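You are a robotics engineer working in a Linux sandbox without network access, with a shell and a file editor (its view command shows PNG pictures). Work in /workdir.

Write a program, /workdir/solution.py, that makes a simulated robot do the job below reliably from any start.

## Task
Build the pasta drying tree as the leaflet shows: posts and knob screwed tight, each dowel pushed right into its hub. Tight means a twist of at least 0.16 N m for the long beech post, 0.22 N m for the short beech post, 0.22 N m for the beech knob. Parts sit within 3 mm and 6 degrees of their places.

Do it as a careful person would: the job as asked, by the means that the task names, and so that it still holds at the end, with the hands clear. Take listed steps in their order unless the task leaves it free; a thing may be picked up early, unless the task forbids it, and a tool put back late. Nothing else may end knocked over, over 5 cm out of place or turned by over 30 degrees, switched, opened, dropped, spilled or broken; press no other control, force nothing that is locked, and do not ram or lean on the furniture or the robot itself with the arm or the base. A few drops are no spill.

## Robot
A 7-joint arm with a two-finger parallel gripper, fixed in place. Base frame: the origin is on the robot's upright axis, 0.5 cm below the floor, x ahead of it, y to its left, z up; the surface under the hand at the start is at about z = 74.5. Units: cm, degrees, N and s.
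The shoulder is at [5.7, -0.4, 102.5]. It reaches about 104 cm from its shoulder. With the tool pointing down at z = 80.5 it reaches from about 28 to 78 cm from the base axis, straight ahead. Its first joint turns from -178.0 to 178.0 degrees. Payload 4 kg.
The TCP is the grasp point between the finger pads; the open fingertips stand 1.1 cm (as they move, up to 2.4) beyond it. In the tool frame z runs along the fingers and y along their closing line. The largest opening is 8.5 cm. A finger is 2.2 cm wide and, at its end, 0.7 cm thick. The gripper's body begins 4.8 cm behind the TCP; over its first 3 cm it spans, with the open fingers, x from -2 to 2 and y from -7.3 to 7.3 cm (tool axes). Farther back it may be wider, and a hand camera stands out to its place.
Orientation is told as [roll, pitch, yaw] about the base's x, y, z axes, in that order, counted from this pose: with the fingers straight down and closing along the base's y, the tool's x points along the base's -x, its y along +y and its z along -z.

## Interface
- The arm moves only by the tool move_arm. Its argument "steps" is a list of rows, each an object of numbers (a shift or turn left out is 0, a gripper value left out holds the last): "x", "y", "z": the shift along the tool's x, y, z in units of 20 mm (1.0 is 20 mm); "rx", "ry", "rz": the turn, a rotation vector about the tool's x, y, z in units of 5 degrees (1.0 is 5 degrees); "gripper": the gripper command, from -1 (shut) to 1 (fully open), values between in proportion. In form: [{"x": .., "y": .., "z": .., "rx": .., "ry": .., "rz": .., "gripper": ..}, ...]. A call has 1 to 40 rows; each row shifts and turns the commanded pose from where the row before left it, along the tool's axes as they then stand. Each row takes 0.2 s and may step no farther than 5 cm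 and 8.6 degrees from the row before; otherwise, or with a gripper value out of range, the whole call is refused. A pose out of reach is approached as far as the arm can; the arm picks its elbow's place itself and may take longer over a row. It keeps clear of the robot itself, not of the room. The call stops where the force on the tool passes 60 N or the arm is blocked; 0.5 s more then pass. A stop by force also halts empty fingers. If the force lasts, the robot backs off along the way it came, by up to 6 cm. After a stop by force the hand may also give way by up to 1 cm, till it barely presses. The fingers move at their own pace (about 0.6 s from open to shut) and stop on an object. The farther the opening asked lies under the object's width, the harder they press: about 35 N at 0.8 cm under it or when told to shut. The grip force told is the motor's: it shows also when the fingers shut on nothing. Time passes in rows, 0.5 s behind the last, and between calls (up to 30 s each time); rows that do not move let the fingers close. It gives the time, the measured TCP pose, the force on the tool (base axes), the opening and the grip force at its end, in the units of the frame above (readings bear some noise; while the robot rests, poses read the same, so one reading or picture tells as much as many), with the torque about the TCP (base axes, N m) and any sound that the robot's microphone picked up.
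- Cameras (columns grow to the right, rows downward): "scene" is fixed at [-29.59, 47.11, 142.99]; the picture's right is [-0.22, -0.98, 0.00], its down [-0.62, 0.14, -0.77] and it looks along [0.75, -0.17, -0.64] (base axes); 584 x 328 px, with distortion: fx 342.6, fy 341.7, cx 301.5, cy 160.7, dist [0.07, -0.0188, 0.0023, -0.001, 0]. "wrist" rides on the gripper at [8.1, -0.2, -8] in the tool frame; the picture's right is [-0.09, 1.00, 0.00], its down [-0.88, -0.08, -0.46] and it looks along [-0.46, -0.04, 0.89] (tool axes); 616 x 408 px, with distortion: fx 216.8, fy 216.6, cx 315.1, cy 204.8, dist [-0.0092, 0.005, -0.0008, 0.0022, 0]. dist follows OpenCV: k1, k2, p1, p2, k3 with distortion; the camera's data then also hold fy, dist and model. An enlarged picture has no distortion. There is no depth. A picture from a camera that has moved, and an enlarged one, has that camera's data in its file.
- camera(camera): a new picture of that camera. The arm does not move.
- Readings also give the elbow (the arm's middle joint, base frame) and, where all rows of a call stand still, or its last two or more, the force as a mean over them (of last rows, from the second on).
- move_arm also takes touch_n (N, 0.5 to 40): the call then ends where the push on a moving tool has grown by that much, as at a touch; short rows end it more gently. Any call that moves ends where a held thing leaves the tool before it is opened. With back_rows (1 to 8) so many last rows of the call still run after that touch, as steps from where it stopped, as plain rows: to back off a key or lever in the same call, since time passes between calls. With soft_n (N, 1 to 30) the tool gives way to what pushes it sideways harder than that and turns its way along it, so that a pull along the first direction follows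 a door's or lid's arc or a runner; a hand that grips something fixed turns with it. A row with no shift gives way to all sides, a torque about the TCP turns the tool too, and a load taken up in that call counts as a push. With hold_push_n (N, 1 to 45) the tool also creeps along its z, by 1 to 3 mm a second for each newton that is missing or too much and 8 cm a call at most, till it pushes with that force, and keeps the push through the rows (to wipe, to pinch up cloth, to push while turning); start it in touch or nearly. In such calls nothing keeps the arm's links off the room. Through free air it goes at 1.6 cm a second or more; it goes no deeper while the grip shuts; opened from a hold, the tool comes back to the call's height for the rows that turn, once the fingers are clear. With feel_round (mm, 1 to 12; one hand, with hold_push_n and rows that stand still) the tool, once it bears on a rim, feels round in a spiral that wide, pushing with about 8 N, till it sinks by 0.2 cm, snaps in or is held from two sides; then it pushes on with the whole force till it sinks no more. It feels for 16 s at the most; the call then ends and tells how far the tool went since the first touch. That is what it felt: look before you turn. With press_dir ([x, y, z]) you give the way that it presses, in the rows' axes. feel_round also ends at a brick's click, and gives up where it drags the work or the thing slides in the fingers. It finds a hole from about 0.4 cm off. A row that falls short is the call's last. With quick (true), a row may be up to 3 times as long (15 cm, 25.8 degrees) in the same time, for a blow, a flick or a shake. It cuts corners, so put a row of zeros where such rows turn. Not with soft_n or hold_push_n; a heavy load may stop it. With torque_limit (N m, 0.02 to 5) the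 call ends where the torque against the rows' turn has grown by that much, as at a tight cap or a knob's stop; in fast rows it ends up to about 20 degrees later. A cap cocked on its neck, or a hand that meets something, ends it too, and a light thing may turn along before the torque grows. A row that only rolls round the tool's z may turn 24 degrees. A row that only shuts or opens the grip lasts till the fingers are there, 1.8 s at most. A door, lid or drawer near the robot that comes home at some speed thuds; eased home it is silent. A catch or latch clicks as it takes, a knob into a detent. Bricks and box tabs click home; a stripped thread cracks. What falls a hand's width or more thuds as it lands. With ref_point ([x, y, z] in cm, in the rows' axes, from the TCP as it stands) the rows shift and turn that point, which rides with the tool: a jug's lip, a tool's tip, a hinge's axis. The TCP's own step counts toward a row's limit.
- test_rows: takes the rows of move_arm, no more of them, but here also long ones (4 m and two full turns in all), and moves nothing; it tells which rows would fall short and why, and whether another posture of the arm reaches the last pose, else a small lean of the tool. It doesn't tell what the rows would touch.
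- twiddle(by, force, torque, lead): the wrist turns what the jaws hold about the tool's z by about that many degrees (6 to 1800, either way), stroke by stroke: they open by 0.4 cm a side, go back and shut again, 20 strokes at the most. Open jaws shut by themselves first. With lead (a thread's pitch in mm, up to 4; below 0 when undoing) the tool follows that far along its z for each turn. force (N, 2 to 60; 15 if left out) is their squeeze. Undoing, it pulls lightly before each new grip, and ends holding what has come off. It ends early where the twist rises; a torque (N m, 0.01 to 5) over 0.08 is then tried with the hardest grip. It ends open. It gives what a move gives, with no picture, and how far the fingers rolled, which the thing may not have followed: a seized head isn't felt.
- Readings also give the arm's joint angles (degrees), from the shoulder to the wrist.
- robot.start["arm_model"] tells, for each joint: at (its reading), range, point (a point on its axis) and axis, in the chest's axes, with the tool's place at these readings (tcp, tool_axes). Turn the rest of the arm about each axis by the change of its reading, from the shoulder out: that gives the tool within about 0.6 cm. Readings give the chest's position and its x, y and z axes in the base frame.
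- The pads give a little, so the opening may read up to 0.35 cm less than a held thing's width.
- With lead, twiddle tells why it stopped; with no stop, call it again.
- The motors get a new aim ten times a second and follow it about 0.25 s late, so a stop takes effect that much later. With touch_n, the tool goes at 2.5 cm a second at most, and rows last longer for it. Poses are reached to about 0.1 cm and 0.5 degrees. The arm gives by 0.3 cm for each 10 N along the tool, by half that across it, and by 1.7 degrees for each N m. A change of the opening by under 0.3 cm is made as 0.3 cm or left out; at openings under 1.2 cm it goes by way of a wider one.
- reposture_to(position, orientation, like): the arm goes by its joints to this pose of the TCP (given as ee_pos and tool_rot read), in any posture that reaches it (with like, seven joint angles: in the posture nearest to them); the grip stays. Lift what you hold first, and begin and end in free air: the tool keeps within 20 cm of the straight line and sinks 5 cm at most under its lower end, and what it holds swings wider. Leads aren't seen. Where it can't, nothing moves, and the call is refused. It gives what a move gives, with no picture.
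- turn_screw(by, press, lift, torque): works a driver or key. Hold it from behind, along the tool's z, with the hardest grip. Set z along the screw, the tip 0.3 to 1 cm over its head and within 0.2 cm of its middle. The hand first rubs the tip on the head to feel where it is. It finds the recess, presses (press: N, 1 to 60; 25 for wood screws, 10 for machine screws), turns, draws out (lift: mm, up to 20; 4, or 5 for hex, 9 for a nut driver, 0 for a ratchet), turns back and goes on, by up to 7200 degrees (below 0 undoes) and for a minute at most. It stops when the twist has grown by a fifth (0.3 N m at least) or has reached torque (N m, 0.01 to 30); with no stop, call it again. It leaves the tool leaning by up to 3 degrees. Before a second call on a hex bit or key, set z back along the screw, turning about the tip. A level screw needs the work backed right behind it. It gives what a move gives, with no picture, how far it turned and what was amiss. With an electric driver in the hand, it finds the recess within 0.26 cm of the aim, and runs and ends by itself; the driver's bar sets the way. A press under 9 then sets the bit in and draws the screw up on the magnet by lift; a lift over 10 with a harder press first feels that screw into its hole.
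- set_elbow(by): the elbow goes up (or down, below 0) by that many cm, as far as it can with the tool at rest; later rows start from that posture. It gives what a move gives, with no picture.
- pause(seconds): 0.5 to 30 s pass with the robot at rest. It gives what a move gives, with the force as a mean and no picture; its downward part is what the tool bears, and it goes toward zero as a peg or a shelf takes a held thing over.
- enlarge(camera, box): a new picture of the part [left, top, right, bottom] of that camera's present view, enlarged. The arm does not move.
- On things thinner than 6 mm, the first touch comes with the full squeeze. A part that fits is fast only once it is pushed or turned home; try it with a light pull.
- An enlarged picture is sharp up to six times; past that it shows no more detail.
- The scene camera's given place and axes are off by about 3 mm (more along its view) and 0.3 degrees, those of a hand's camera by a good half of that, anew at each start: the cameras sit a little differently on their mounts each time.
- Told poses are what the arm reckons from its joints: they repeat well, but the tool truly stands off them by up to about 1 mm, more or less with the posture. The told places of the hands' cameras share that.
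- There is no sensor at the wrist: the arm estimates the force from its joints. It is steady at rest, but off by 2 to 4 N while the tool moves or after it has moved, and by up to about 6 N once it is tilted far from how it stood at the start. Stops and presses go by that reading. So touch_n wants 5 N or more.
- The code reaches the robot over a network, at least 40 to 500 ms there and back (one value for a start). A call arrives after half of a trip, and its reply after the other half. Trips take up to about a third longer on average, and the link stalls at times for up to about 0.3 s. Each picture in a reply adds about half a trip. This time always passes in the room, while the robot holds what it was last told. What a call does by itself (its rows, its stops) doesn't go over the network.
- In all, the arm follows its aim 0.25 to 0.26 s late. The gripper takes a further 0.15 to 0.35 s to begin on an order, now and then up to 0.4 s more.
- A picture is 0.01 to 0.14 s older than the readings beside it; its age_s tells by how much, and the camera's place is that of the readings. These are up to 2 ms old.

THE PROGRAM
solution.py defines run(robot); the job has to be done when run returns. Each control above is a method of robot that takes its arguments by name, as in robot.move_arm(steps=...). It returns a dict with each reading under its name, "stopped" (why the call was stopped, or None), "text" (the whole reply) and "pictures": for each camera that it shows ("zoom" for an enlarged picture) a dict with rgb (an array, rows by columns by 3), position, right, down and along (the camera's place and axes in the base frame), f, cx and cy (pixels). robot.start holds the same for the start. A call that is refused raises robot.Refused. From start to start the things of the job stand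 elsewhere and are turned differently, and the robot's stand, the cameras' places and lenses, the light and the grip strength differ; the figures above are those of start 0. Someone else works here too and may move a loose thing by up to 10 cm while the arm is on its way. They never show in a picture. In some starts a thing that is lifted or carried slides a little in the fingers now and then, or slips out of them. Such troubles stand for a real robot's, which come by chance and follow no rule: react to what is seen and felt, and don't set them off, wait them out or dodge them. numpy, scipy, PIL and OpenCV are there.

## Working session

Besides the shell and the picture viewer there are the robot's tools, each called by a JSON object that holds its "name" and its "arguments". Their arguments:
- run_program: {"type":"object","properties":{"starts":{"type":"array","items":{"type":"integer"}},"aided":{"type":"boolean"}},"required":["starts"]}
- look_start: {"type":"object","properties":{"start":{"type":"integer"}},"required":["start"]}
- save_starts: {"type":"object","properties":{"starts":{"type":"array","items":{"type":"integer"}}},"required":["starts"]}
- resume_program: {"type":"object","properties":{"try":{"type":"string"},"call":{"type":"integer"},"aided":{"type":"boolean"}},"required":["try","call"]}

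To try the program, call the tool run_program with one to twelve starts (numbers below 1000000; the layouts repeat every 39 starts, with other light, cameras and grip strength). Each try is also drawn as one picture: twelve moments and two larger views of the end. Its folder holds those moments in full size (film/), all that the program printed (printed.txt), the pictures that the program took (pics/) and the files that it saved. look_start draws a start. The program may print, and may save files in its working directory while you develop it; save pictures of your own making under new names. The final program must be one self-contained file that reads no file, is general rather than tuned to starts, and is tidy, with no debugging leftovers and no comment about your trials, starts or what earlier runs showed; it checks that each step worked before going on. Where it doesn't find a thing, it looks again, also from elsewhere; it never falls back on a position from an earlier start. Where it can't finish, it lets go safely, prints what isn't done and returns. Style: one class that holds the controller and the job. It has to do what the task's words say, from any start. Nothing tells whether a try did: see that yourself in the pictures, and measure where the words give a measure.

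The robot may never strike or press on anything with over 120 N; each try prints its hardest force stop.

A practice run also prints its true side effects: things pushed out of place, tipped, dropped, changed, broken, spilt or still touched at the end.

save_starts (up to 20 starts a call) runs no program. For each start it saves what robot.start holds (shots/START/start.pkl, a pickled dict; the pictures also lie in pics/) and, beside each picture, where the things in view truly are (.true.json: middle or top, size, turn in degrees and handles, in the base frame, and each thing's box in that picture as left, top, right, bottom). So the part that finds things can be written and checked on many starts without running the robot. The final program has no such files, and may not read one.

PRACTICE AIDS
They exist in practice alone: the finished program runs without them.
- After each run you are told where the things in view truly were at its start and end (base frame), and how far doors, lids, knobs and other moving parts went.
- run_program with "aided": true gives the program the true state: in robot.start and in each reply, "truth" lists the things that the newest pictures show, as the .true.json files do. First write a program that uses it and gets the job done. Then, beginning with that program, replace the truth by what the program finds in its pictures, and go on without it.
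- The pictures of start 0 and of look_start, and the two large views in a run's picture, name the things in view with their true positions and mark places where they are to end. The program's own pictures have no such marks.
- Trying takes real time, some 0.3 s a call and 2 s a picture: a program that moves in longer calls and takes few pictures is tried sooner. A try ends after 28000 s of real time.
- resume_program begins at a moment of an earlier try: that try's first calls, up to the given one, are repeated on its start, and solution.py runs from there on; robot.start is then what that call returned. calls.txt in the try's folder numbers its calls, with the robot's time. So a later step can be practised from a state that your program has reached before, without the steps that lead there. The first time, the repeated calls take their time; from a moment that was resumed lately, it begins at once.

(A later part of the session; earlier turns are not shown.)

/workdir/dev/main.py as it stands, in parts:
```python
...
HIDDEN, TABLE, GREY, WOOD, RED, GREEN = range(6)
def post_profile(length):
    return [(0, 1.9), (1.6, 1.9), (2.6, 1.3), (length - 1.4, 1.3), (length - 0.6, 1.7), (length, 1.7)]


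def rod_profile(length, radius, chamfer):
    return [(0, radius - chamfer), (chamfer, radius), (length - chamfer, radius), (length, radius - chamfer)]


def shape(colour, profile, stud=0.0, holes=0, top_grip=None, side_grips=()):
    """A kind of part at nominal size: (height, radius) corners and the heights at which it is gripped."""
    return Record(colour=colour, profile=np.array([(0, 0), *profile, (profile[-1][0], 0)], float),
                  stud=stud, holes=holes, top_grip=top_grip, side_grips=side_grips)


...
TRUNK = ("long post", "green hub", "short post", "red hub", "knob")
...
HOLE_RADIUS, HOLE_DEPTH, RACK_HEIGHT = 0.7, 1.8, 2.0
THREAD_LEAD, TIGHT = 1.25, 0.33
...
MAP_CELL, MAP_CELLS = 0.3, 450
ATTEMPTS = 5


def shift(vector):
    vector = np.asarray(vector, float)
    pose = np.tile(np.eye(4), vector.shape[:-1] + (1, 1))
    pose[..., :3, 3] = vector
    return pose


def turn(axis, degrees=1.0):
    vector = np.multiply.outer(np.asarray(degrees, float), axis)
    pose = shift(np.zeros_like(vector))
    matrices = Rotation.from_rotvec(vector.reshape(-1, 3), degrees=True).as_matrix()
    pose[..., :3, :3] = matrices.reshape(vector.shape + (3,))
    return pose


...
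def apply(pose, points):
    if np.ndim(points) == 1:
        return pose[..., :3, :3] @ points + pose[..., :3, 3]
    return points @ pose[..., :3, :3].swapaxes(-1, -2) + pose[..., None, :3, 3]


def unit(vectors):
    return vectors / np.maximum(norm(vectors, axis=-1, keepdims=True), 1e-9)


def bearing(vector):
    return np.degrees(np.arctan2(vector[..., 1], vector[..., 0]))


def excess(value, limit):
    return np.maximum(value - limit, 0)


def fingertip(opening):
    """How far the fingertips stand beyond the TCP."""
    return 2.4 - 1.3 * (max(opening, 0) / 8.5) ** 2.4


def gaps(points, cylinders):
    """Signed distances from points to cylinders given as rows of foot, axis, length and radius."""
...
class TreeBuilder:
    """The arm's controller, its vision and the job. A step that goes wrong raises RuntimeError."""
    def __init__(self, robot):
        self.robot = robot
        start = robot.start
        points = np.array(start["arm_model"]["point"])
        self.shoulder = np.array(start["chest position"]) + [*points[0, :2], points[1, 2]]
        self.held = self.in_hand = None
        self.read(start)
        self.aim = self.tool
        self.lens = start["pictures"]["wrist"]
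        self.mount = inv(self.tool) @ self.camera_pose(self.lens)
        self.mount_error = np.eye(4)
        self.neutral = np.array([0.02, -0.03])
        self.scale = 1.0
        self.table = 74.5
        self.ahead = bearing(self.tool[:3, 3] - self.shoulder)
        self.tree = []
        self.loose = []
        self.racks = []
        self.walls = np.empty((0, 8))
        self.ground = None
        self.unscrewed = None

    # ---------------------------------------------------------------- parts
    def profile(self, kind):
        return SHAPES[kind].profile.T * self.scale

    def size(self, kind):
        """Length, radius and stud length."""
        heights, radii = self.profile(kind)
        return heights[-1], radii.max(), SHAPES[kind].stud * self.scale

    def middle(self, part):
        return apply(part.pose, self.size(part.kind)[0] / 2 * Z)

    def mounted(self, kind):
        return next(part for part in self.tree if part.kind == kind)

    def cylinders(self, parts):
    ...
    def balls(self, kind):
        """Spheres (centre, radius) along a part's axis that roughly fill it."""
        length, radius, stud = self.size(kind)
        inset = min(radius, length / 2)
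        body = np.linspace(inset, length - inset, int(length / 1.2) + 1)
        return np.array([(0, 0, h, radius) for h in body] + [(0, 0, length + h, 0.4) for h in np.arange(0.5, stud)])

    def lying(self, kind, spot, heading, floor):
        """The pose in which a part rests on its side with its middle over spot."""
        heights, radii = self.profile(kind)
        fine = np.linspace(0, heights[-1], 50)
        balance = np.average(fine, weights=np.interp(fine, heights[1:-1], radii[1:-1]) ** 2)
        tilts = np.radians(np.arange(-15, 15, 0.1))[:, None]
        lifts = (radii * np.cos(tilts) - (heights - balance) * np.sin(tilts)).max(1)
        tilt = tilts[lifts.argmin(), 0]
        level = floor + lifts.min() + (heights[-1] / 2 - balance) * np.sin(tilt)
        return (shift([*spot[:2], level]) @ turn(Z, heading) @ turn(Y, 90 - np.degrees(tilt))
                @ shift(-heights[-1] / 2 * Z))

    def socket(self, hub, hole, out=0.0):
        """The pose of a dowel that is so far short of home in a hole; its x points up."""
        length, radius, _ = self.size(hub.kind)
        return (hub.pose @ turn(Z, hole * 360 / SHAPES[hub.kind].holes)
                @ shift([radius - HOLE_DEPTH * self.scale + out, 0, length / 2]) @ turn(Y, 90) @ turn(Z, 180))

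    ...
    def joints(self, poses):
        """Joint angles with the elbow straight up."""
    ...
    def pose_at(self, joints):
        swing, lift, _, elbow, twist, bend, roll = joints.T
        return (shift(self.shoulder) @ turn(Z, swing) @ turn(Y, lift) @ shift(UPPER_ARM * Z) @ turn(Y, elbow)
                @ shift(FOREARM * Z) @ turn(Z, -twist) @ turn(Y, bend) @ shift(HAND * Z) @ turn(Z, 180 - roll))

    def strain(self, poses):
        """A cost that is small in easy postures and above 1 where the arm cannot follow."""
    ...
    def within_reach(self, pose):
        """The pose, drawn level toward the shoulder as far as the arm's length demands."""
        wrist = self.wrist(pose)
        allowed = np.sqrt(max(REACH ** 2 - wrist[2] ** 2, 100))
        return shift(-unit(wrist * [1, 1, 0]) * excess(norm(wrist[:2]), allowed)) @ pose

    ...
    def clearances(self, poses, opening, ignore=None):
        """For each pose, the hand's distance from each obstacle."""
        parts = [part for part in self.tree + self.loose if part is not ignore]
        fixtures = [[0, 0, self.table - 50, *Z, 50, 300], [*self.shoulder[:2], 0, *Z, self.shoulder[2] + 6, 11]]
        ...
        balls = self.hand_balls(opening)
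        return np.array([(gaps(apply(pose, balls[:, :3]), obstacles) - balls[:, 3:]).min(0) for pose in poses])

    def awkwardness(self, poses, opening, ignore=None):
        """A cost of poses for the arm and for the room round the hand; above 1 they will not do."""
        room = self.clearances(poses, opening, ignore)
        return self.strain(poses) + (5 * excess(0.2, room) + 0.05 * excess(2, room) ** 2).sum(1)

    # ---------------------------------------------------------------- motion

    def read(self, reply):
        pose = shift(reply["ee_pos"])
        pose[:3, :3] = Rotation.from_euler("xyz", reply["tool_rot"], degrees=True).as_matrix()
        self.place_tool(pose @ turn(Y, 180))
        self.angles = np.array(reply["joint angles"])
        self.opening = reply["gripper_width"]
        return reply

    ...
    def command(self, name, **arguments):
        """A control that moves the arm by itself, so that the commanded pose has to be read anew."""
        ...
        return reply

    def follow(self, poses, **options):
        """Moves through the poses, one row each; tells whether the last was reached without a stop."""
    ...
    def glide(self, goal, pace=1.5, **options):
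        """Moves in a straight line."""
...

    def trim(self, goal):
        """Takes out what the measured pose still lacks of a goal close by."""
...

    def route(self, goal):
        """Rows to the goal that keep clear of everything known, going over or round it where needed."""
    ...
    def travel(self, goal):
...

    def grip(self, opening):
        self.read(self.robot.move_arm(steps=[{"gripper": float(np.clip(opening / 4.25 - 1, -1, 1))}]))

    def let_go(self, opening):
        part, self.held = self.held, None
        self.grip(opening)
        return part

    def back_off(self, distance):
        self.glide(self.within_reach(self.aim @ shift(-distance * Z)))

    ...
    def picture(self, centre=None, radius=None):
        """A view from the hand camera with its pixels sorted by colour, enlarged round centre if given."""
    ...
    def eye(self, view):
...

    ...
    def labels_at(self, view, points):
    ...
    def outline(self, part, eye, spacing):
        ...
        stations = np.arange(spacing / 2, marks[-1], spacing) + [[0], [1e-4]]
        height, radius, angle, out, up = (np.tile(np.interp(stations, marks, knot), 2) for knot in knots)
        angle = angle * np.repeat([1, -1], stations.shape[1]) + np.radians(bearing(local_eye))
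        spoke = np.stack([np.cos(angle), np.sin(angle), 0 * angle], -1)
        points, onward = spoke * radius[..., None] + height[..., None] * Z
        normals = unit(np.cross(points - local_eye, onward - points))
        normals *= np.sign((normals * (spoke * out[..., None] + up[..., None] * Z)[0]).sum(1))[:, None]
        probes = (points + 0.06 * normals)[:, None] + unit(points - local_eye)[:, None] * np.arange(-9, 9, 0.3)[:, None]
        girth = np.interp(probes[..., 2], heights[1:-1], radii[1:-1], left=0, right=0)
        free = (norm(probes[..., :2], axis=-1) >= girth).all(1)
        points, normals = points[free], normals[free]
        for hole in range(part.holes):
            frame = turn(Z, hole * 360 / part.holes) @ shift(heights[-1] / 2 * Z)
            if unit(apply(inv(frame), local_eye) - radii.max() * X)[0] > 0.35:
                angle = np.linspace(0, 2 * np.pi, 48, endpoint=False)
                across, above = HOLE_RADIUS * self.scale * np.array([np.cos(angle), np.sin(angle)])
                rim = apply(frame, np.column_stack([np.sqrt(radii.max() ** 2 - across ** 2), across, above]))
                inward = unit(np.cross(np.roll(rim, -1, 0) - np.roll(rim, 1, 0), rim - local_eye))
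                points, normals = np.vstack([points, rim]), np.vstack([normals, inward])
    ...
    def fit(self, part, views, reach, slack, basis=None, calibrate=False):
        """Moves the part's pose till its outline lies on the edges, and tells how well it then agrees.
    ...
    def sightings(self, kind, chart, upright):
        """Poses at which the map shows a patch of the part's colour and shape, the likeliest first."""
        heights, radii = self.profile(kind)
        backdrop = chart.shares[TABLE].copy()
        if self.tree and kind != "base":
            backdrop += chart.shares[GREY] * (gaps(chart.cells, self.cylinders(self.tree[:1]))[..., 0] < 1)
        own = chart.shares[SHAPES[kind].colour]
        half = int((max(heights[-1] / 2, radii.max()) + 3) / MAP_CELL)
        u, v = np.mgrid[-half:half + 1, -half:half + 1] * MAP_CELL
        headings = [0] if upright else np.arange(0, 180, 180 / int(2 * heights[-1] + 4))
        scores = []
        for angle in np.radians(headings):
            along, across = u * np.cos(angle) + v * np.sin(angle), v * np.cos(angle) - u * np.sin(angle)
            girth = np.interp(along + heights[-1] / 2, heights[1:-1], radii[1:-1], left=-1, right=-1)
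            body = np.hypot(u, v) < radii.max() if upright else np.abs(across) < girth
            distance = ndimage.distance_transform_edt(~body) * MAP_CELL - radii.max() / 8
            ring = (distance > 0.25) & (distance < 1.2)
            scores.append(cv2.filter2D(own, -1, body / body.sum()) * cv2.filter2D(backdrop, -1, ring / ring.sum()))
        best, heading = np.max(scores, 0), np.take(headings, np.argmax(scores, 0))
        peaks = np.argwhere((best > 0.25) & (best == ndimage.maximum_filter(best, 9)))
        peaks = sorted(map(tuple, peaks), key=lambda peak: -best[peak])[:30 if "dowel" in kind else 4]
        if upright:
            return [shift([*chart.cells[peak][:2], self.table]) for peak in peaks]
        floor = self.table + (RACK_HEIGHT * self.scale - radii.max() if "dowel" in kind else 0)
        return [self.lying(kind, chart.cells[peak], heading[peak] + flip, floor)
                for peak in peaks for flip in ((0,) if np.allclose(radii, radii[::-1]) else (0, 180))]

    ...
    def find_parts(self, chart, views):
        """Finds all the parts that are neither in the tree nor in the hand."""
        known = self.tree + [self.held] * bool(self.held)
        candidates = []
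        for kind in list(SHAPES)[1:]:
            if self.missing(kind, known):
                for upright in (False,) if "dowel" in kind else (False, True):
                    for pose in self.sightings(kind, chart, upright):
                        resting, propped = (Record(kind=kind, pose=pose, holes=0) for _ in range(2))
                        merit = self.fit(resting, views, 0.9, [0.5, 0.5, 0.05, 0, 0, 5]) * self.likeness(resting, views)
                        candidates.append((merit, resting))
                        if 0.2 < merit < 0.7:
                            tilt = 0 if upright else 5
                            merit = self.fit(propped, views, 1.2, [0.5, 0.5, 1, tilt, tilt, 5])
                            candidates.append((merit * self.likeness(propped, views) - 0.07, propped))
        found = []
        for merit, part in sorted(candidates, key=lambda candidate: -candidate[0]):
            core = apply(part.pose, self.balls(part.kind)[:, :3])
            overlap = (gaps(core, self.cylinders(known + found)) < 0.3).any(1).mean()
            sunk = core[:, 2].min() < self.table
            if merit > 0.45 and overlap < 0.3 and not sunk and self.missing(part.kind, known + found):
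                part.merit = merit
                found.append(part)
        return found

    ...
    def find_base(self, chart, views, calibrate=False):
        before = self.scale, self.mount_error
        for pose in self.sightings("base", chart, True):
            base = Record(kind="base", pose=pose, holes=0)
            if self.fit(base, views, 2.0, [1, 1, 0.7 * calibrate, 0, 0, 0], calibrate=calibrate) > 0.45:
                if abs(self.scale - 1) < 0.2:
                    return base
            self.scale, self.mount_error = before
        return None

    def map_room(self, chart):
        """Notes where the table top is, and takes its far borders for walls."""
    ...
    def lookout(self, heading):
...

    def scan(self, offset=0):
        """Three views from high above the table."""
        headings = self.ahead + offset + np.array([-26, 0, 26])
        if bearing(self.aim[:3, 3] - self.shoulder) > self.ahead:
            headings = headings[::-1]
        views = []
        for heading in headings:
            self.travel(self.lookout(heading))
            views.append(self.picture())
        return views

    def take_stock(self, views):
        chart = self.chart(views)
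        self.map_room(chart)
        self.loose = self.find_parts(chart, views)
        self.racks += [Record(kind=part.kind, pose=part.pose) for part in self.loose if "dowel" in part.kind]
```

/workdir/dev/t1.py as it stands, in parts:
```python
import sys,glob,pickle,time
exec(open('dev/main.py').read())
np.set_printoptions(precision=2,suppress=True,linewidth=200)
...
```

View /workdir/view/a.png

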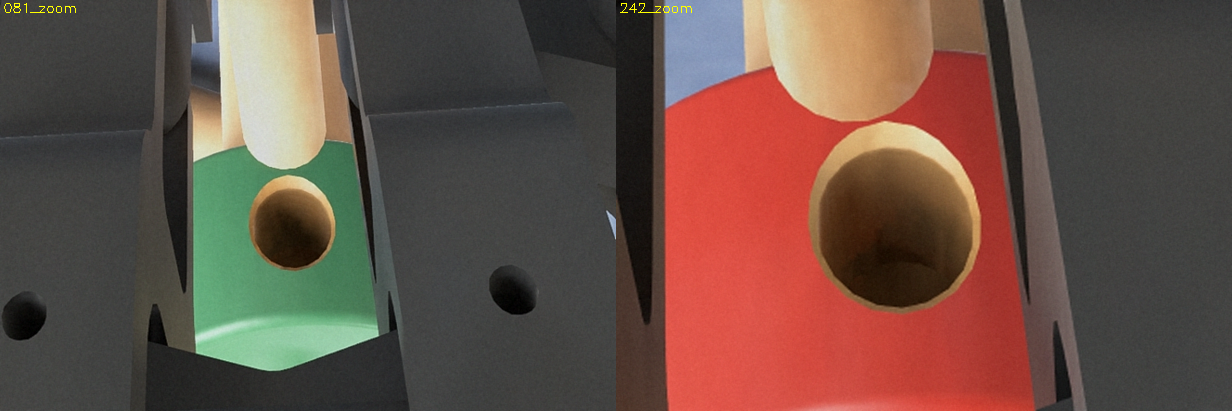

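```bash
cd /workdir && cp dev/main.py dev/main_v0.py && python - <<'E'
s=open('dev/main.py').read()
a=s.index('def shape(');b=s.index('TRUNK = ')
s=s[:a]+'''def shape(colour, profile, stud=0.0, holes=0, thread=0.0, grips=()):
    """A kind of part at nominal size.

    profile: (height, radius) corners. thread: how far the part has to be screwed down.
    grips: (height, the hand's slant from square toward the part's top), the handiest first.
    """
    return Record(colour=colour, profile=np.array([(0, 0), *profile, (profile[-1][0], 0)], float),
                  stud=stud, holes=holes, thread=thread, grips=grips)


SHAPES = {
    "base": shape(GREY, rod_profile(2.2, 8.48, 0.1), stud=1.2),
    "green hub": shape(GREEN, rod_profile(2.8, 2.94, 0.1), holes=5, grips=[(1.9, 90), (1.6, 20)]),
    "red hub": shape(RED, rod_profile(2.8, 2.94, 0.1), holes=6, grips=[(1.9, 90), (1.6, 20)]),
    "long post": shape(WOOD, post_profile(12.5), stud=3.8, thread=0.4,
                       grips=[(12.2, 90), (6.8, 30), (6.8, 22), (6.8, 14)]),
    "short post": shape(WOOD, post_profile(7.5), stud=3.8, thread=0.4,
                        grips=[(7.2, 90), (4.35, 30), (4.35, 22), (4.35, 14)]),
    "long dowel": shape(WOOD, rod_profile(16.5, 0.6, 0.12),
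                        grips=[(7, 6), (5.7, 0), (7, 12), (5.7, -6), (9.5, 16), (9.5, 22)]),
    "short dowel": shape(WOOD, rod_profile(11.5, 0.6, 0.12), grips=[(6.9, 10), (6.9, 6), (6.9, 16), (6.9, 22)]),
    "knob": shape(WOOD, [(0, 1.4), (1.35, 1.4), (2.15, 1.95), (2.95, 2.1), (3.85, 1.75), (4.25, 1.05), (4.35, 0.6)],
                  thread=0.7, grips=[(2.9, 90), (2.9, 45), (2.9, 30), (2.9, 15)]),
}
'''+s[b:]
s=s.replace('''def shift(vector):''','''def new_part(kind, pose):
    return Record(identity=object(), kind=kind, pose=pose, holes=0)


def shift(vector):''')
s=s.replace('Record(kind=kind, pose=pose, holes=0) for _ in range(2))','XX').replace('resting, propped = (XX','resting, propped = new_part(kind, pose), new_part(kind, pose)')
s=s.replace('Record(kind="base", pose=pose, holes=0)','new_part("base", pose)').replace('Record(kind=part.kind, pose=part.pose)','new_part(part.kind, part.pose)')
s=s.replace('                part.merit = merit\n','')
s=s.replace('''        self.unscrewed = None
''','''        self.branches = {}
''')
s=s.replace('''        return next(part for part in self.tree if part.kind == kind)
''','''        return next((part for part in self.tree if part.kind == kind), None)

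    def top(self, part):
        return apply(part.pose, self.size(part.kind)[0] * Z)

    def girth(self, kind, height):
        heights, radii = self.profile(kind)
        return np.interp(height, heights[1:-1], radii[1:-1], left=0, right=0)
''')
s=s.replace('''        girth = np.interp(probes[..., 2], heights[1:-1], radii[1:-1], left=0, right=0)
        free = (norm(probes[..., :2], axis=-1) >= girth).all(1)
''','''        free = (norm(probes[..., :2], axis=-1) >= self.girth(part.kind, probes[..., 2])).all(1)
''')
s=s.replace('''            girth = np.interp(along + heights[-1] / 2, heights[1:-1], radii[1:-1], left=-1, right=-1)
''','''            girth = self.girth(kind, along + heights[-1] / 2)
''')
s=s.replace('weights=np.interp(fine, heights[1:-1], radii[1:-1]) ** 2','weights=self.girth(kind, fine) ** 2')
s=s.replace('ATTEMPTS = 5','WIDE_OPEN = 8.5\nATTEMPTS = 5')
a=s.index('    def scan(')
s=s[:a]+'''    def above(self, point, height, spin=0):
        """The tool pointing down over a point, turned by spin from the arm's own direction."""
        return shift(point + height * Z) @ turn(Z, bearing(point - self.shoulder) + spin) @ turn(X, 180)

    def survey(self, offset=0):
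        """Looks over the table from high above and takes stock of the parts."""
        headings = self.ahead + offset + np.array([-26, 0, 26])
        views = []
        for heading in headings[::-1] if bearing(self.aim[:3, 3] - self.shoulder) > self.ahead else headings:
            self.travel(self.lookout(heading))
            views.append(self.picture())
        chart = self.chart(views)
        self.map_room(chart)
        base = self.find_base(chart, views)
        if base and norm(self.top(base) - self.top(self.tree[0])) > 0.7:
            self.shift_tree(self.top(base) - self.top(self.tree[0]))
        self.loose = self.find_parts(chart, views)
        self.racks += [new_part(part.kind, part.pose) for part in self.loose if "dowel" in part.kind]

    def shift_tree(self, vector):
        for part in self.tree:
            part.pose = shift(vector * [1, 1, 0]) @ part.pose

    def portrait(self, part):
        length, radius, _ = self.size(part.kind)
        return self.picture(self.middle(part), np.hypot(length / 2, radius) + 1.5)

    def look_at(self, part, doubt):
        """Measures anew a part whose place is known to within about doubt cm."""
        before = part.pose
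        tilt = 0 if part.pose[2, 2] > 0.99 else 2 * doubt
        slack = [doubt, doubt, doubt / 4, tilt, tilt, 4 * tilt]
        if self.fit(part, [self.portrait(part)], 0.5 + 1.5 * doubt, slack) < 0.45:
            part.pose = before
            raise RuntimeError(f"the {part.kind} is not where it was")
        if part in self.tree:
            moved, part.pose = self.top(part), before
            self.shift_tree(moved - self.top(part))

    def look_at_held(self, views=None):
        """Measures how the held part sits in the fingers."""
        merit = self.fit(self.held, views or [self.portrait(self.held)], 1.0, [0.1, 0.03, 0.1, 0.3, 1, 0.3], self.tool)
        if merit < 0.4:
            raise RuntimeError(f"the {self.held.kind} sits badly in the fingers")
        self.in_hand = inv(self.tool) @ self.held.pose

    # ---------------------------------------------------------------- taking and putting down

    def grasp(self, kind, height, slant):
        """The tool's pose in a part's frame, the width that the fingers meet there, and their opening before."""
        width = 2 * self.girth(kind, height * self.scale)
        pose = shift(height * self.scale * Z) @ turn(Y, -90 - slant) @ shift(-1.15 * (slant < 90) * Z)
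        return Record(pose=pose, width=width, opening=min(width + (1.3 if "dowel" in kind else 2.2), WIDE_OPEN))

    def off_table(self, tools, grasp):
        """The tool poses, drawn back as far as the fingertips need to clear the table."""
        corners = [(x, y * (grasp.opening / 2 + 0.7), fingertip(grasp.width)) for x in (-1.1, 1.1) for y in (-1, 1)]
        lack = excess(self.table + 0.15, apply(tools, np.array(corners))[..., 2].min(-1))
        return tools @ shift(np.multiply.outer(lack / np.minimum(tools[..., 2, 2], -0.3), Z))

    def best_hold(self, poses, grasp, ignore=None):
        """The easiest of all the ways to hold a part that has one of the poses."""
        spins = np.arange(0, 360, 5)
        tools = np.concatenate([pose @ turn(Z, bearing(pose[2]) + spins) @ grasp.pose for pose in poses])
        raised = self.off_table(tools, grasp)
        shallow = norm((raised - tools)[:, :3, 3], axis=1)
        costs = 2 * tools[:, 2, 1] ** 2 + 0.2 * shallow + 10 * excess(shallow, 1) + self.strain(raised)
        for index in np.argsort(costs)[:60]:
            costs[index] += self.crowding(raised[index], grasp.opening, ignore) - 1000
        best = costs.argmin()
        return Record(cost=costs[best] + 1000, tool=raised[best], pose=poses[best // len(spins)])

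    def plan_move(self, part, grasps, goals):
        """The grasp that suits both the part as it lies and a goal, with its tool pose; None if there is none."""
        plans = []
        for rank, grasp in enumerate(grasps):
            here, there = self.best_hold([part.pose], grasp, part), self.best_hold(goals, grasp, part)
            if max(here.cost, there.cost) < 1.5:
                plans.append(Record(cost=here.cost + there.cost + 0.06 * rank, grasp=grasp, tool=here.tool))
        return min(plans, key=lambda plan: plan.cost, default=None)

    def carrying(self, goals):
        """The easiest way to hold the part in the hand at one of the goals."""
        return self.best_hold(goals, Record(pose=inv(self.in_hand), width=self.opening, opening=self.opening + 1))

    def aligned(self, tool, goal):
        """The pose next to tool in which the held part has the foot and the axis of goal."""
        held = tool @ self.in_hand
        swing = turn(np.degrees(np.cross(held[:3, 2], goal[:3, 2])))
        return shift(goal[:3, 3]) @ swing @ shift(-held[:3, 3]) @ tool

    def reach_round(self, part, grasp, tool):
        """Brings the open fingers round a part, making sure on the way that it has stayed in its place."""
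        local = inv(part.pose) @ tool
        self.travel(tool @ shift(-8 * Z))
        self.grip(WIDE_OPEN)
        self.look_at(part, 0.4)
        self.grip(grasp.opening)
        tool = self.off_table(part.pose @ local, grasp)
        self.trim(tool @ shift(-6 * Z))
        if not self.glide(tool, 0.5, touch_n=10) and norm((self.tool - tool)[:3, 3]) > 0.4:
            raise RuntimeError(f"the fingers met something on their way to the {part.kind}")

    def take(self, part, plan):
        self.reach_round(part, plan.grasp, plan.tool)
        self.look_at(part, 0.1)
        self.grip(0)
        if abs(self.opening + 0.1 - plan.grasp.width) > 0.45:
            self.grip(plan.grasp.opening)
            raise RuntimeError(f"the fingers missed the {part.kind}")
        local = inv(self.tool) @ part.pose
        self.in_hand = shift(local[:3, 3] * [1, 0, 1]) @ turn(Y, bearing(local[[2, 0], 2]))
        self.held = part
        self.loose.remove(part)
        self.glide(self.within_reach(shift(4.5 * Z) @ self.aim), 1.0)

    def release(self):
        """Lets go and draws the hand back."""
        self.held = None
        self.grip(self.opening + 2)
        self.back_off(7)

    def resting_places(self, part, lane=()):
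        """Poses in which a part can be left on a free and handy patch of the table, off the base's lane."""
        length, radius, stud = self.size(part.kind)
        slender = length > 3 * radius
        extent = length / 2 + stud if slender else radius
        cells, span = self.ground.cells, norm((self.ground.cells - self.shoulder)[:, :2], axis=1)
        others = [other for other in [*self.tree, *self.loose, *self.racks, *lane] if other is not part]
        room = np.min([gaps(cells + height * Z, self.cylinders(others)).min(1) for height in (0, 14, 24)], 0)
        costs = (excess(extent + 4, room) + 2 * excess(extent + 3, self.ground.inland) + excess(np.abs(span - 49), 9)
                 + 0.02 * norm(cells - self.middle(part), axis=1))
        spot = cells[costs.argmin()]
        lying = [self.lying(part.kind, spot, heading, self.table) for heading in range(0, 360, 30)]
        return lying + [shift([*spot[:2], self.table])] * ("dowel" not in part.kind and part.pose[2, 2] > 0.7)

    def put_down(self, goals):
        hold = self.carrying(goals)
        self.travel(shift(4 * Z) @ hold.tool)
        self.glide(shift(-0.1 * Z) @ hold.tool, 0.4, touch_n=7)
        self.held.pose = hold.pose
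        self.loose.append(self.held)
        self.release()

    def set_aside(self, part, lane=()):
        """Moves a part to a free and handy patch of the table."""
        grips = SHAPES[part.kind].grips
        grasps = [self.grasp(part.kind, *grip) for grip in [grips[0]] + [(grips[1][0], t) for t in (0, -12, 12, -24, 24)]]
        grasps += [Record(**{**vars(grasp), "pose": grasp.pose @ turn(Z, 180)}) for grasp in grasps]
        goals = self.resting_places(part, lane)
        plan = self.plan_move(part, grasps, goals)
        if not plan:
            raise RuntimeError(f"the {part.kind} is out of the hand's reach")
        self.take(part, plan)
        self.put_down(goals)

    def fetch(self, kind, goal):
        """Takes a part of this kind so that it can be brought to goal; it is laid anew first if need be."""
        grasps = [self.grasp(kind, *grip) for grip in SHAPES[kind].grips]
        for last_chance in (False, True):
            parts = [part for part in self.loose if part.kind == kind]
            parts.sort(key=lambda part: norm(self.middle(part) - self.top(self.tree[0])))
            for part in parts:
                plan = self.plan_move(part, grasps, [goal])
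                if plan:
                    return self.take(part, plan)
            if last_chance or not parts:
                raise RuntimeError(f"no {kind} is in sight and in reach")
            self.set_aside(parts[0])

    # ---------------------------------------------------------------- getting ready

    def unfold_arm(self):
        """Raises the hand over the table, with the elbow up and the wrist unwound."""
        goal = self.lookout(self.ahead)
        self.grip(WIDE_OPEN)
        self.follow(self.route(goal))
        self.command("set_elbow", by=20)
        if np.abs(self.angles - self.joints(goal)).max() > 45:
            orientation = Rotation.from_matrix((goal @ turn(Y, 180))[:3, :3]).as_euler("xyz", degrees=True)
            self.command("reposture_to", position=goal[:3, 3].tolist(), orientation=orientation.tolist(),
                         like=self.joints(goal).tolist())

    def search_base(self):
        views = []
        for offset in (0, 20, -20, 40, -40):
            self.travel(self.lookout(self.ahead + offset))
            views.append(self.picture())
            base = self.find_base(self.chart(views), views, calibrate=True)
            if base:
                return base
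        raise RuntimeError("the base is not in sight")

    def get_bearings(self):
        """Learns the light's tint, the parts' scale, the table's height and the camera's true place from the base."""
        self.unfold_arm()
        base = self.search_base()
        self.travel(self.above(self.top(base), 19))
        self.neutral = np.median(self.picture(self.top(base), 3).tint, (0, 1))
        views = []
        for height, spin in ((19, -90), (19, 90), (8, 90), (8, -90), (8, 0)):
            self.travel(self.above(self.top(base), height, spin))
            views.append(self.portrait(base))
            if self.fit(base, views, 1.5, [1, 1, 1, 0, 0, 0], calibrate=True) < 0.7:
                raise RuntimeError("the base is not where it was")
        self.grip(3)
        self.glide(self.above(self.top(base), 4))
        if self.glide(self.above(self.top(base), 0.8), 0.15, touch_n=7):
            raise RuntimeError("the fingers did not feel the base")
        level = self.tool[2, 3] - fingertip(self.opening)
        self.back_off(6)
        self.grip(WIDE_OPEN)
        for _ in range(2):
            self.table = base.pose[2, 3] = level - self.size("base")[0]
            self.mount_error = np.eye(4)
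            self.fit(base, views, 1.0, [1, 1, 0, 0, 0, 0], calibrate=True)
        self.tree = [base]
        self.ahead = bearing(self.top(base) - self.shoulder)
        self.survey()

    def choose_site(self):
        """Where the hand can get all round the tree, the base's lane to there, and the parts in that lane."""
        start, radius = self.middle(self.tree[0]), self.size("base")[1]
        sites = np.vstack([start, self.ground.cells[self.ground.inland > radius + 2]])
        sites[:, 2] = start[2]
        lanes = start + np.linspace(0, 1, 12)[:, None, None] * (sites - start)
        distance = norm(sites - start, axis=1)
        costs = excess(np.abs(norm((sites - self.shoulder)[:, :2], axis=1) - 44.5), 3.5) + 0.03 * distance + (distance > 0)
        costs += excess(22, gaps(sites, self.walls).min(1, initial=99))
        blocking = []
        for part in self.loose:
            room = gaps(lanes, self.cylinders([part])).min(2) - radius
            blocking.append(room.min(0) < np.minimum(3.5 if "dowel" in part.kind else 1.5, room[0] - 0.1))
            costs += blocking[-1] * (100 if "dowel" in part.kind else 1.5)
            if "dowel" in part.kind:
                costs += 0.3 * excess(25, norm(sites - self.middle(part), axis=1))
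        best = costs.argmin()
        lane = [new_part("base", shift([*spot[:2], self.table])) for spot in lanes[:, best]]
        return lane, [part for part, blocks in zip(self.loose, blocking) if blocks[best]]

    def place_base(self):
        """Slides the base by its stud to where the hand can get all round the tree."""
        if self.held:
            self.put_down(self.resting_places(self.held))
        base = self.tree[0]
        lane, in_the_way = self.choose_site()
        site = self.top(lane[-1])
        if norm(site - self.top(base)) < 1:
            return
        for part in in_the_way:
            self.set_aside(part, lane)
        height = fingertip(0.8) + 0.2
        self.reach_round(base, Record(width=0.8, opening=3), self.above(self.top(base), height))
        self.grip(0)
        if self.opening > 0.3:
            self.glide(shift(site - self.top(base)) @ self.aim, 1.0)
        self.release()
        self.shift_tree(self.tool[:3, 3] - self.top(base))
        self.survey()
        if norm(site - self.top(base)) > 2:
            raise RuntimeError("the base did not come along")

    # ---------------------------------------------------------------- the trunk

    def stack(self, kind):
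        """Sets the next part of the trunk on its stud and, if it has a thread, screws it tight."""
        if not self.mounted(kind):
            if not self.held:
                self.fetch(kind, shift(self.top(self.tree[-1])))
            self.set_on_stud()
        part = self.tree[-1]
        self.travel(self.above(self.top(part), 8))
        self.grip(WIDE_OPEN)
        try:
            self.look_at(part, 0.3)
        except RuntimeError:
            self.tree.pop()
            raise
        if SHAPES[kind].thread:
            self.screw_tight(part)

    def set_on_stud(self):
        part, below = self.held, self.tree[-1]
        stud = max(self.top(other)[2] + self.size(other.kind)[2] for other in self.tree) - self.top(below)[2]
        thread = SHAPES[part.kind].thread * self.scale
        hang = excess(apply(self.in_hand, self.balls(part.kind)[:, :3])[:, 2].max(), 0)
        self.travel(self.above(self.top(below), stud + hang + 5) @ shift([-5, 7, 0]))
        self.look_at(below, 0.3)
        seat = shift(self.top(below))
        self.travel(shift((stud + 2) * Z) @ self.carrying([seat]).tool)
        self.look_at_held()
        self.trim(self.aligned(self.tool, shift((stud + 0.6) * Z) @ seat))
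        self.trim(self.aligned(self.tool, shift((stud + 0.4) * Z) @ seat))
        self.glide(self.aligned(self.aim, shift((thread - 0.4) * Z) @ seat), 0.15, touch_n=7)
        caught = seat[2, 3] + min(thread + 0.4, (thread + stud) / 2 + 0.05)
        if part.pose[2, 3] > caught:
            self.command("move_arm", steps=[{"z": 0}] * 3, hold_push_n=8, feel_round=4, press_dir=(-self.tool[2, :3]).tolist())
        if part.pose[2, 3] > caught + 0.1:
            self.glide(shift((stud + 2) * Z) @ self.aim, 0.5)
            raise RuntimeError(f"the {part.kind} did not go onto its stud")
        part.pose = seat
        self.tree.append(part)
        self.release()

    def screw_tight(self, part):
        """Turns a part from above till the wrist has met the tightening twist twice running."""
        grasp = self.grasp(part.kind, *SHAPES[part.kind].grips[0])
        height = grasp.pose[2, 3] + SHAPES[part.kind].thread * self.scale
        self.reach_round(part, grasp, self.above(part.pose[:3, 3], height))
        stops = 0
        for _ in range(6):
            reply = self.command("twiddle", by=900, force=20, torque=TIGHT, lead=THREAD_LEAD)
            stops = stops + 1 if "torque asked for" in str(reply["stopped"]) else 0
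            if stops == 2:
                break
        self.release()
        if stops < 2:
            raise RuntimeError(f"the {part.kind} does not come tight")

    # ---------------------------------------------------------------- the branches

    def face(self, hub, heading):
        """Looks at a hub through the open fingers from the side that heading points to."""
        self.travel(shift(self.middle(hub)) @ turn(Z, heading) @ shift([11, 0, 5.5]) @ turn(Y, 6) @ turn(X, 180))
        self.grip(WIDE_OPEN)
        return self.portrait(hub)

    def find_holes(self, hub):
        """Measures a hub from three sides and finds which way its holes point."""
        count, (length, radius, _) = SHAPES[hub.kind].holes, self.size(hub.kind)
        views = [self.face(hub, bearing(hub.pose[:3, 3] - self.shoulder) + side) for side in (-90, 0, 90)]
        hub.holes = 0
        self.fit(hub, views, 1.0, [0.3, 0.3, 0.2, 0, 0, 0])
        angles = np.radians(np.arange(360))
        spokes = np.column_stack([np.cos(angles), np.sin(angles), 0 * angles]) @ hub.pose[:3, :3].T
        belt = self.middle(hub) + radius * spokes
        phase = 0
        for view in views:
            bare = ~np.isin(self.labels_at(view, belt[None])[0], (SHAPES[hub.kind].colour, HIDDEN))
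            facing = (unit(self.eye(view) - belt) * spokes).sum(1) > 0.35
            phase += np.exp(1j * count * angles[bare & facing]).sum()
        hub.pose, hub.holes = hub.pose @ turn(Z, np.angle(phase, deg=True) / count), count
        if abs(phase) < 20 or self.fit(hub, views, 0.4, [0.1, 0.1, 0.1, 0, 0, 3]) < 0.6:
            hub.holes = 0
            raise RuntimeError(f"the holes of the {hub.kind} are not to be seen")

    def check_branch(self, hub, hole):
        """Measures by how much the dowel in a hole stands short of home."""
        dowel = self.branches[hub.kind, hole]
        view = self.face(hub, bearing(self.socket(hub, hole)[:3, 2]))
        if self.fit(hub, [view], 0.8, [0.2, 0.2, 0.02, 0, 0, 2]) < 0.5:
            raise RuntimeError(f"the {hub.kind} is not where it was")
        dowel.pose = self.socket(hub, hole, 0.5)
        views = [view, self.picture(self.top(dowel), 3)]
        if self.fit(dowel, views, 1.4, [0.03, 0.03, 1, 2, 0.5, 0], dowel.pose) < 0.5:
            self.tree.remove(self.branches.pop((hub.kind, hole)))
            raise RuntimeError(f"the {dowel.kind} has not stayed in its hole")
        return apply(inv(self.socket(hub, hole)), dowel.pose[:3, 3])[2]

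    def aim_dowel(self, hub, hole):
        """Brings the held dowel's tip before a hole and into line with it."""
        dowel, stand_off = self.held, HOLE_DEPTH * self.scale + 0.8
        self.travel(self.carrying([self.socket(hub, hole, stand_off + 1.5)]).tool)
        self.look_at_held()
        for _ in range(4):
            self.trim(self.aligned(self.tool, self.socket(hub, hole, stand_off)))
            view = self.picture(dowel.pose[:3, 3], 2.5)
            if self.fit(hub, [view], 0.6, [0.1, 0.1, 0.02, 0, 0, 0.3]) < 0.5:
                raise RuntimeError(f"the {hub.kind} is not where it was")
            self.look_at_held([view, self.picture(self.top(dowel), 2.5)])
            if norm(apply(inv(self.socket(hub, hole, stand_off)), dowel.pose[:3, 3]) * [1, 1, 0.2]) < 0.05:
                return
        raise RuntimeError(f"the {dowel.kind} does not line up with its hole")

    def shortfall(self, hub, hole):
        """By how much the held dowel, whose tip is in the hole, is short of home."""
        before = hub.pose
        offset = apply(inv(self.held.pose), self.socket(hub, hole)[:3, 3])
        view = self.picture(self.socket(hub, hole, HOLE_DEPTH * self.scale)[:3, 3], 2.5)
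        hub.pose = shift(-self.held.pose[:3, :2] @ offset[:2]) @ before
        self.fit(hub, [view], 0.5, [0, 0.05, 0.3, 0, 0, 0], self.socket(hub, hole))
        bottom, hub.pose = self.socket(hub, hole)[:3, 3], before
        return -apply(inv(self.held.pose), bottom)[2]

    def twist_home(self, hub, hole):
        """Works the held dowel in while twisting it to and fro; a straight push would tip the tree."""
        dowel, depth = self.held, HOLE_DEPTH * self.scale
        self.glide(self.aligned(self.aim, self.socket(hub, hole, min(depth - 0.3, self.shortfall(hub, hole)))), 0.2)
        short, lean = depth, 0
        for _ in range(12):
            share = np.linspace(0, 1, 17)[1:]
            feed = min(0.45, max(short + 0.2, 0.25)) - max(lean, 0)
            twist = np.interp(share, [0, 0.25, 0.75, 1], [0, 24, -24, 0])
            start = self.aim
            if not self.follow(start @ self.in_hand @ shift(np.outer(-feed * share, Z)) @ turn(Z, twist) @ inv(self.in_hand)):
                self.glide(start, 0.3)
            before, short = short, self.shortfall(hub, hole)
            lean = short - apply(inv(self.socket(hub, hole)), dowel.pose[:3, 3])[2]
            if before - short < 0.04 and lean > 0.1:
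                break
        if short > depth - 0.6:
            self.glide(self.aligned(self.aim, self.socket(hub, hole, depth + 2)), 0.3)
            raise RuntimeError(f"the {dowel.kind} did not enter its hole")
        self.glide(shift(excess(lean, 0.05) * dowel.pose[:3, 2]) @ self.aim, 0.1)
        if dowel not in self.tree:
            self.tree.append(dowel)
        self.branches[hub.kind, hole] = dowel
        self.release()

    def add_branch(self, kind, hub_kind, rank):
        """Fills one hole of a hub; the holes nearest to and farthest from the arm get the handiest dowels."""
        hub = self.mounted(hub_kind)
        if not hub.holes:
            self.find_holes(hub)
            hub.order = sorted(range(hub.holes), key=lambda hole: -abs(
                self.socket(hub, hole)[:3, 2] @ (hub.pose[:3, 3] - self.shoulder)))
        hole = hub.order[rank]
        if (hub_kind, hole) not in self.branches:
            if not self.held:
                self.fetch(kind, self.socket(hub, hole, 1.0))
            self.aim_dowel(hub, hole)
            self.twist_home(hub, hole)
        if self.check_branch(hub, hole) > 0.2:
            raise RuntimeError(f"the {kind} is not right in")

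    # ---------------------------------------------------------------- the job

    def recover(self, attempt):
        """Gets the hand clear after a mishap and takes stock anew."""
        if not self.held:
            self.grip(max(self.opening, 2.4))
        self.back_off(5)
        if not self.held:
            self.grip(WIDE_OPEN)
        if self.tree:
            self.survey(offset=(0, 10, -10)[attempt % 3])
        if self.held and attempt % 2 == 0:
            self.put_down(self.resting_places(self.held))

    def persist(self, step, *arguments):
        for attempt in range(ATTEMPTS):
            try:
                if attempt:
                    self.recover(attempt)
                step(*arguments)
                return True
            except (RuntimeError, self.robot.Refused) as trouble:
                print(f"Trouble: {trouble}.")
        return False

    def withdraw(self):
        if self.held:
            self.put_down(self.resting_places(self.held))
        self.travel(self.lookout(self.ahead))

    def build(self):
        steps = [("find the parts", self.get_bearings), ("place the base", self.place_base)]
        steps += [(f"mount the {kind}", self.stack, kind) for kind in TRUNK]
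        steps += [(f"push in {kind} {rank + 1}", self.add_branch, kind, hub, rank)
                  for kind, hub in BRANCHES for rank in range(SHAPES[hub].holes)]
        while steps and self.persist(*steps[0][1:]):
            steps.pop(0)
        self.persist(self.withdraw)
        print("Not done: " + ", ".join(step[0] for step in steps) + "." if steps else "The tree is built.")


def run(robot):
    TreeBuilder(robot).build()
'''
a=s.index('    def awkwardness(');b=s.index('    # ---------------------------------------------------------------- motion')
s=s[:a]+'''    def crowding(self, pose, opening, ignore):
        """A cost that is small where the hand has room and above 1 where it would hit something."""
        room = self.clearances([pose], opening, ignore)
        return (6 * excess(0.15, room) + 0.04 * excess(2, room) ** 2).sum()

'''+s[b:]
a=s.index('    def let_go(');b=s.index('    def back_off(')
s=s[:a]+s[b:]
s=s.replace('''    def grip(self, opening):
        self.read(''','''    def grip(self, opening):
        if abs(opening - self.opening) > 0.2:
            self.read(''')
open('dev/main.py','w').write(s)
E
cat > dev/t4.py <<'E'
# offline planning check on all layouts with true poses
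import sys,json,glob,pickle,time
exec(open('dev/main.py').read())
np.set_printoptions(precision=2,suppress=True,linewidth=200)
st=pickle.load(open('shots/5/start.pkl','rb'));b=TreeBuilder(Record(start=st))
rng=np.random.default_rng(0);q=np.column_stack([rng.uniform(a,c,50) for a,c in((-90,90),(0,70),(0,0),(20,110),(-170,170),(10,120),(-179,179))])
print(np.abs(b.joints(b.pose_at(q))-q).max())
for k in list(range(0,58,1)):
    st=pickle.load(open(f'shots/{k}/start.pkl','rb'));b=TreeBuilder(Record(start=st))
    if k%6==0 or b.angles[1]<0: print(k,b.angles,b.joints(b.tool).round(),b.tool[:3,3],b.mount[:3,3])
E
python dev/t4.py; python - <<'E'
import json
for t in json.load(open('/workdir/shots/5/pics/000_scene.true.json'))['things'][-6:]: print(t)
E
```

```text
1.5631940186722204e-13
0 [-33.6  37.7 -67.9  79.9  34.7  84.9 147.3] [  3.  23.   0.  81.   0.  76. 177.] [ 52.61   2.68 102.74] [ 8.1  -0.34 -7.99]
6 [ -59.8   18.2    3.2   91.1   -1.    70.8 -116.8] [ -62.   18.    0.   91.   -0.   71. -118.] [ 26.14 -37.76 101.12] [ 8.02  0.25 -8.06]
12 [-37.3  24.9 -66.1  84.4  22.7  85.3 151.4] [  6.  13.   0.  86.   0.  81. 174.] [ 46.4    4.4  107.63] [ 8.37 -0.67 -8.51]
18 [ 16.4  27.9 -24.1  75.3  11.2  79.1 139.9] [ 31.  26.   0.  76.   0.  78. 149.] [ 48.02  25.36 103.05] [ 7.84  0.06 -8.52]
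23 [120.8 -42.9  77.5  84.7  43.  102.4 143.7] [  -7.   12.    0.   83.    0.   85. -173.] [ 45.72  -5.18 109.91] [ 7.67 -0.5  -8.69]
24 [123.5 -43.1  78.9  87.5  42.8  99.4 139.9] [  -4.   12.    0.   86.   -0.   82. -176.] [ 45.89  -2.76 108.22] [ 7.44  0.44 -8.16]
30 [ 54.9  14.8   0.7  82.7  -0.2  82.5 125.8] [ 55.  15.   0.  83.   0.  82. 125.] [ 30.29  34.19 108.09] [ 7.84  0.12 -8.62]
33 [119.4 -44.7  79.3  90.6  44.1  97.  142.5] [  -8.   13.    0.   89.   -0.   78. -172.] [ 45.68  -5.52 106.2 ] [ 7.91  0.2  -8.06]
36 [ -14.8   28.2   26.7   81.4  -12.8   73.5 -137.6] [ -31.   27.    0.   81.    0.   72. -149.] [ 47.93 -25.47  99.37] [ 8.1  -0.12 -8.19]
42 [ -1.4  18.8 -38.5  92.4  12.1  73.  140.9] [ 27.  15.   0.  93.   0.  72. 153.] [ 42.12  18.54 102.44] [ 8.38 -0.59 -8.56]
48 [86.4  8.1 -0.3 92.8  0.  79.  93.2] [87.  8.  0. 93.  0. 79. 93.] [  7.99  36.76 107.21] [ 8.19  0.01 -8.38]
54 [-36.2  26.7 -59.7  80.6  22.9  85.5 157.6] [  1.  17.   0.  82.   0.  81. 179.] [ 49.09   0.99 107.14] [ 8.4  -0.17 -8.71]
{'name': 'long dowel', 'centre': [36.2, -38.7, 75.9], 'size': [1.2, 1.2, 15.8], 'yaw': -102.0, 'tilt': 90, 'foot_top_z': [75.3, 76.6], 'box': [346, 221, 392, 260]}
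{'name': 'long dowel', 'centre': [35.5, -41.7, 75.9], 'size': [1.2, 1.2, 15.8], 'yaw': -102.0, 'tilt': 90, 'foot_top_z': [75.3, 76.6], 'box': [356, 228, 402, 269]}
{'name': 'long dowel', 'centre': [34.9, -44.7, 75.9], 'size': [1.2, 1.2, 15.8], 'yaw': -102.0, 'tilt': 90, 'foot_top_z': [75.3, 76.6], 'box': [366, 235, 413, 278]}
{'name': 'long dowel', 'centre': [34.2, -47.9, 75.9], 'size': [1.2, 1.2, 15.8], 'yaw': -102.0, 'tilt': 90, 'foot_top_z': [75.3, 76.6], 'box': [378, 243, 424, 288]}
{'name': 'long beech post', 'centre': [53.6, -24.5, 75.7], 'size': [3.6, 3.6, 15.6], 'yaw': -20.0, 'tilt': 91, 'foot_top_z': [73.8, 77.7], 'box': [329, 166, 375, 192]}
{'name': 'short beech post', 'centre': [52.6, 10.8, 75.7], 'size': [3.6, 3.6, 10.8], 'yaw': -19.0, 'tilt': 92, 'foot_top_z': [73.7, 77.7], 'box': [243, 129, 275, 146]}
```

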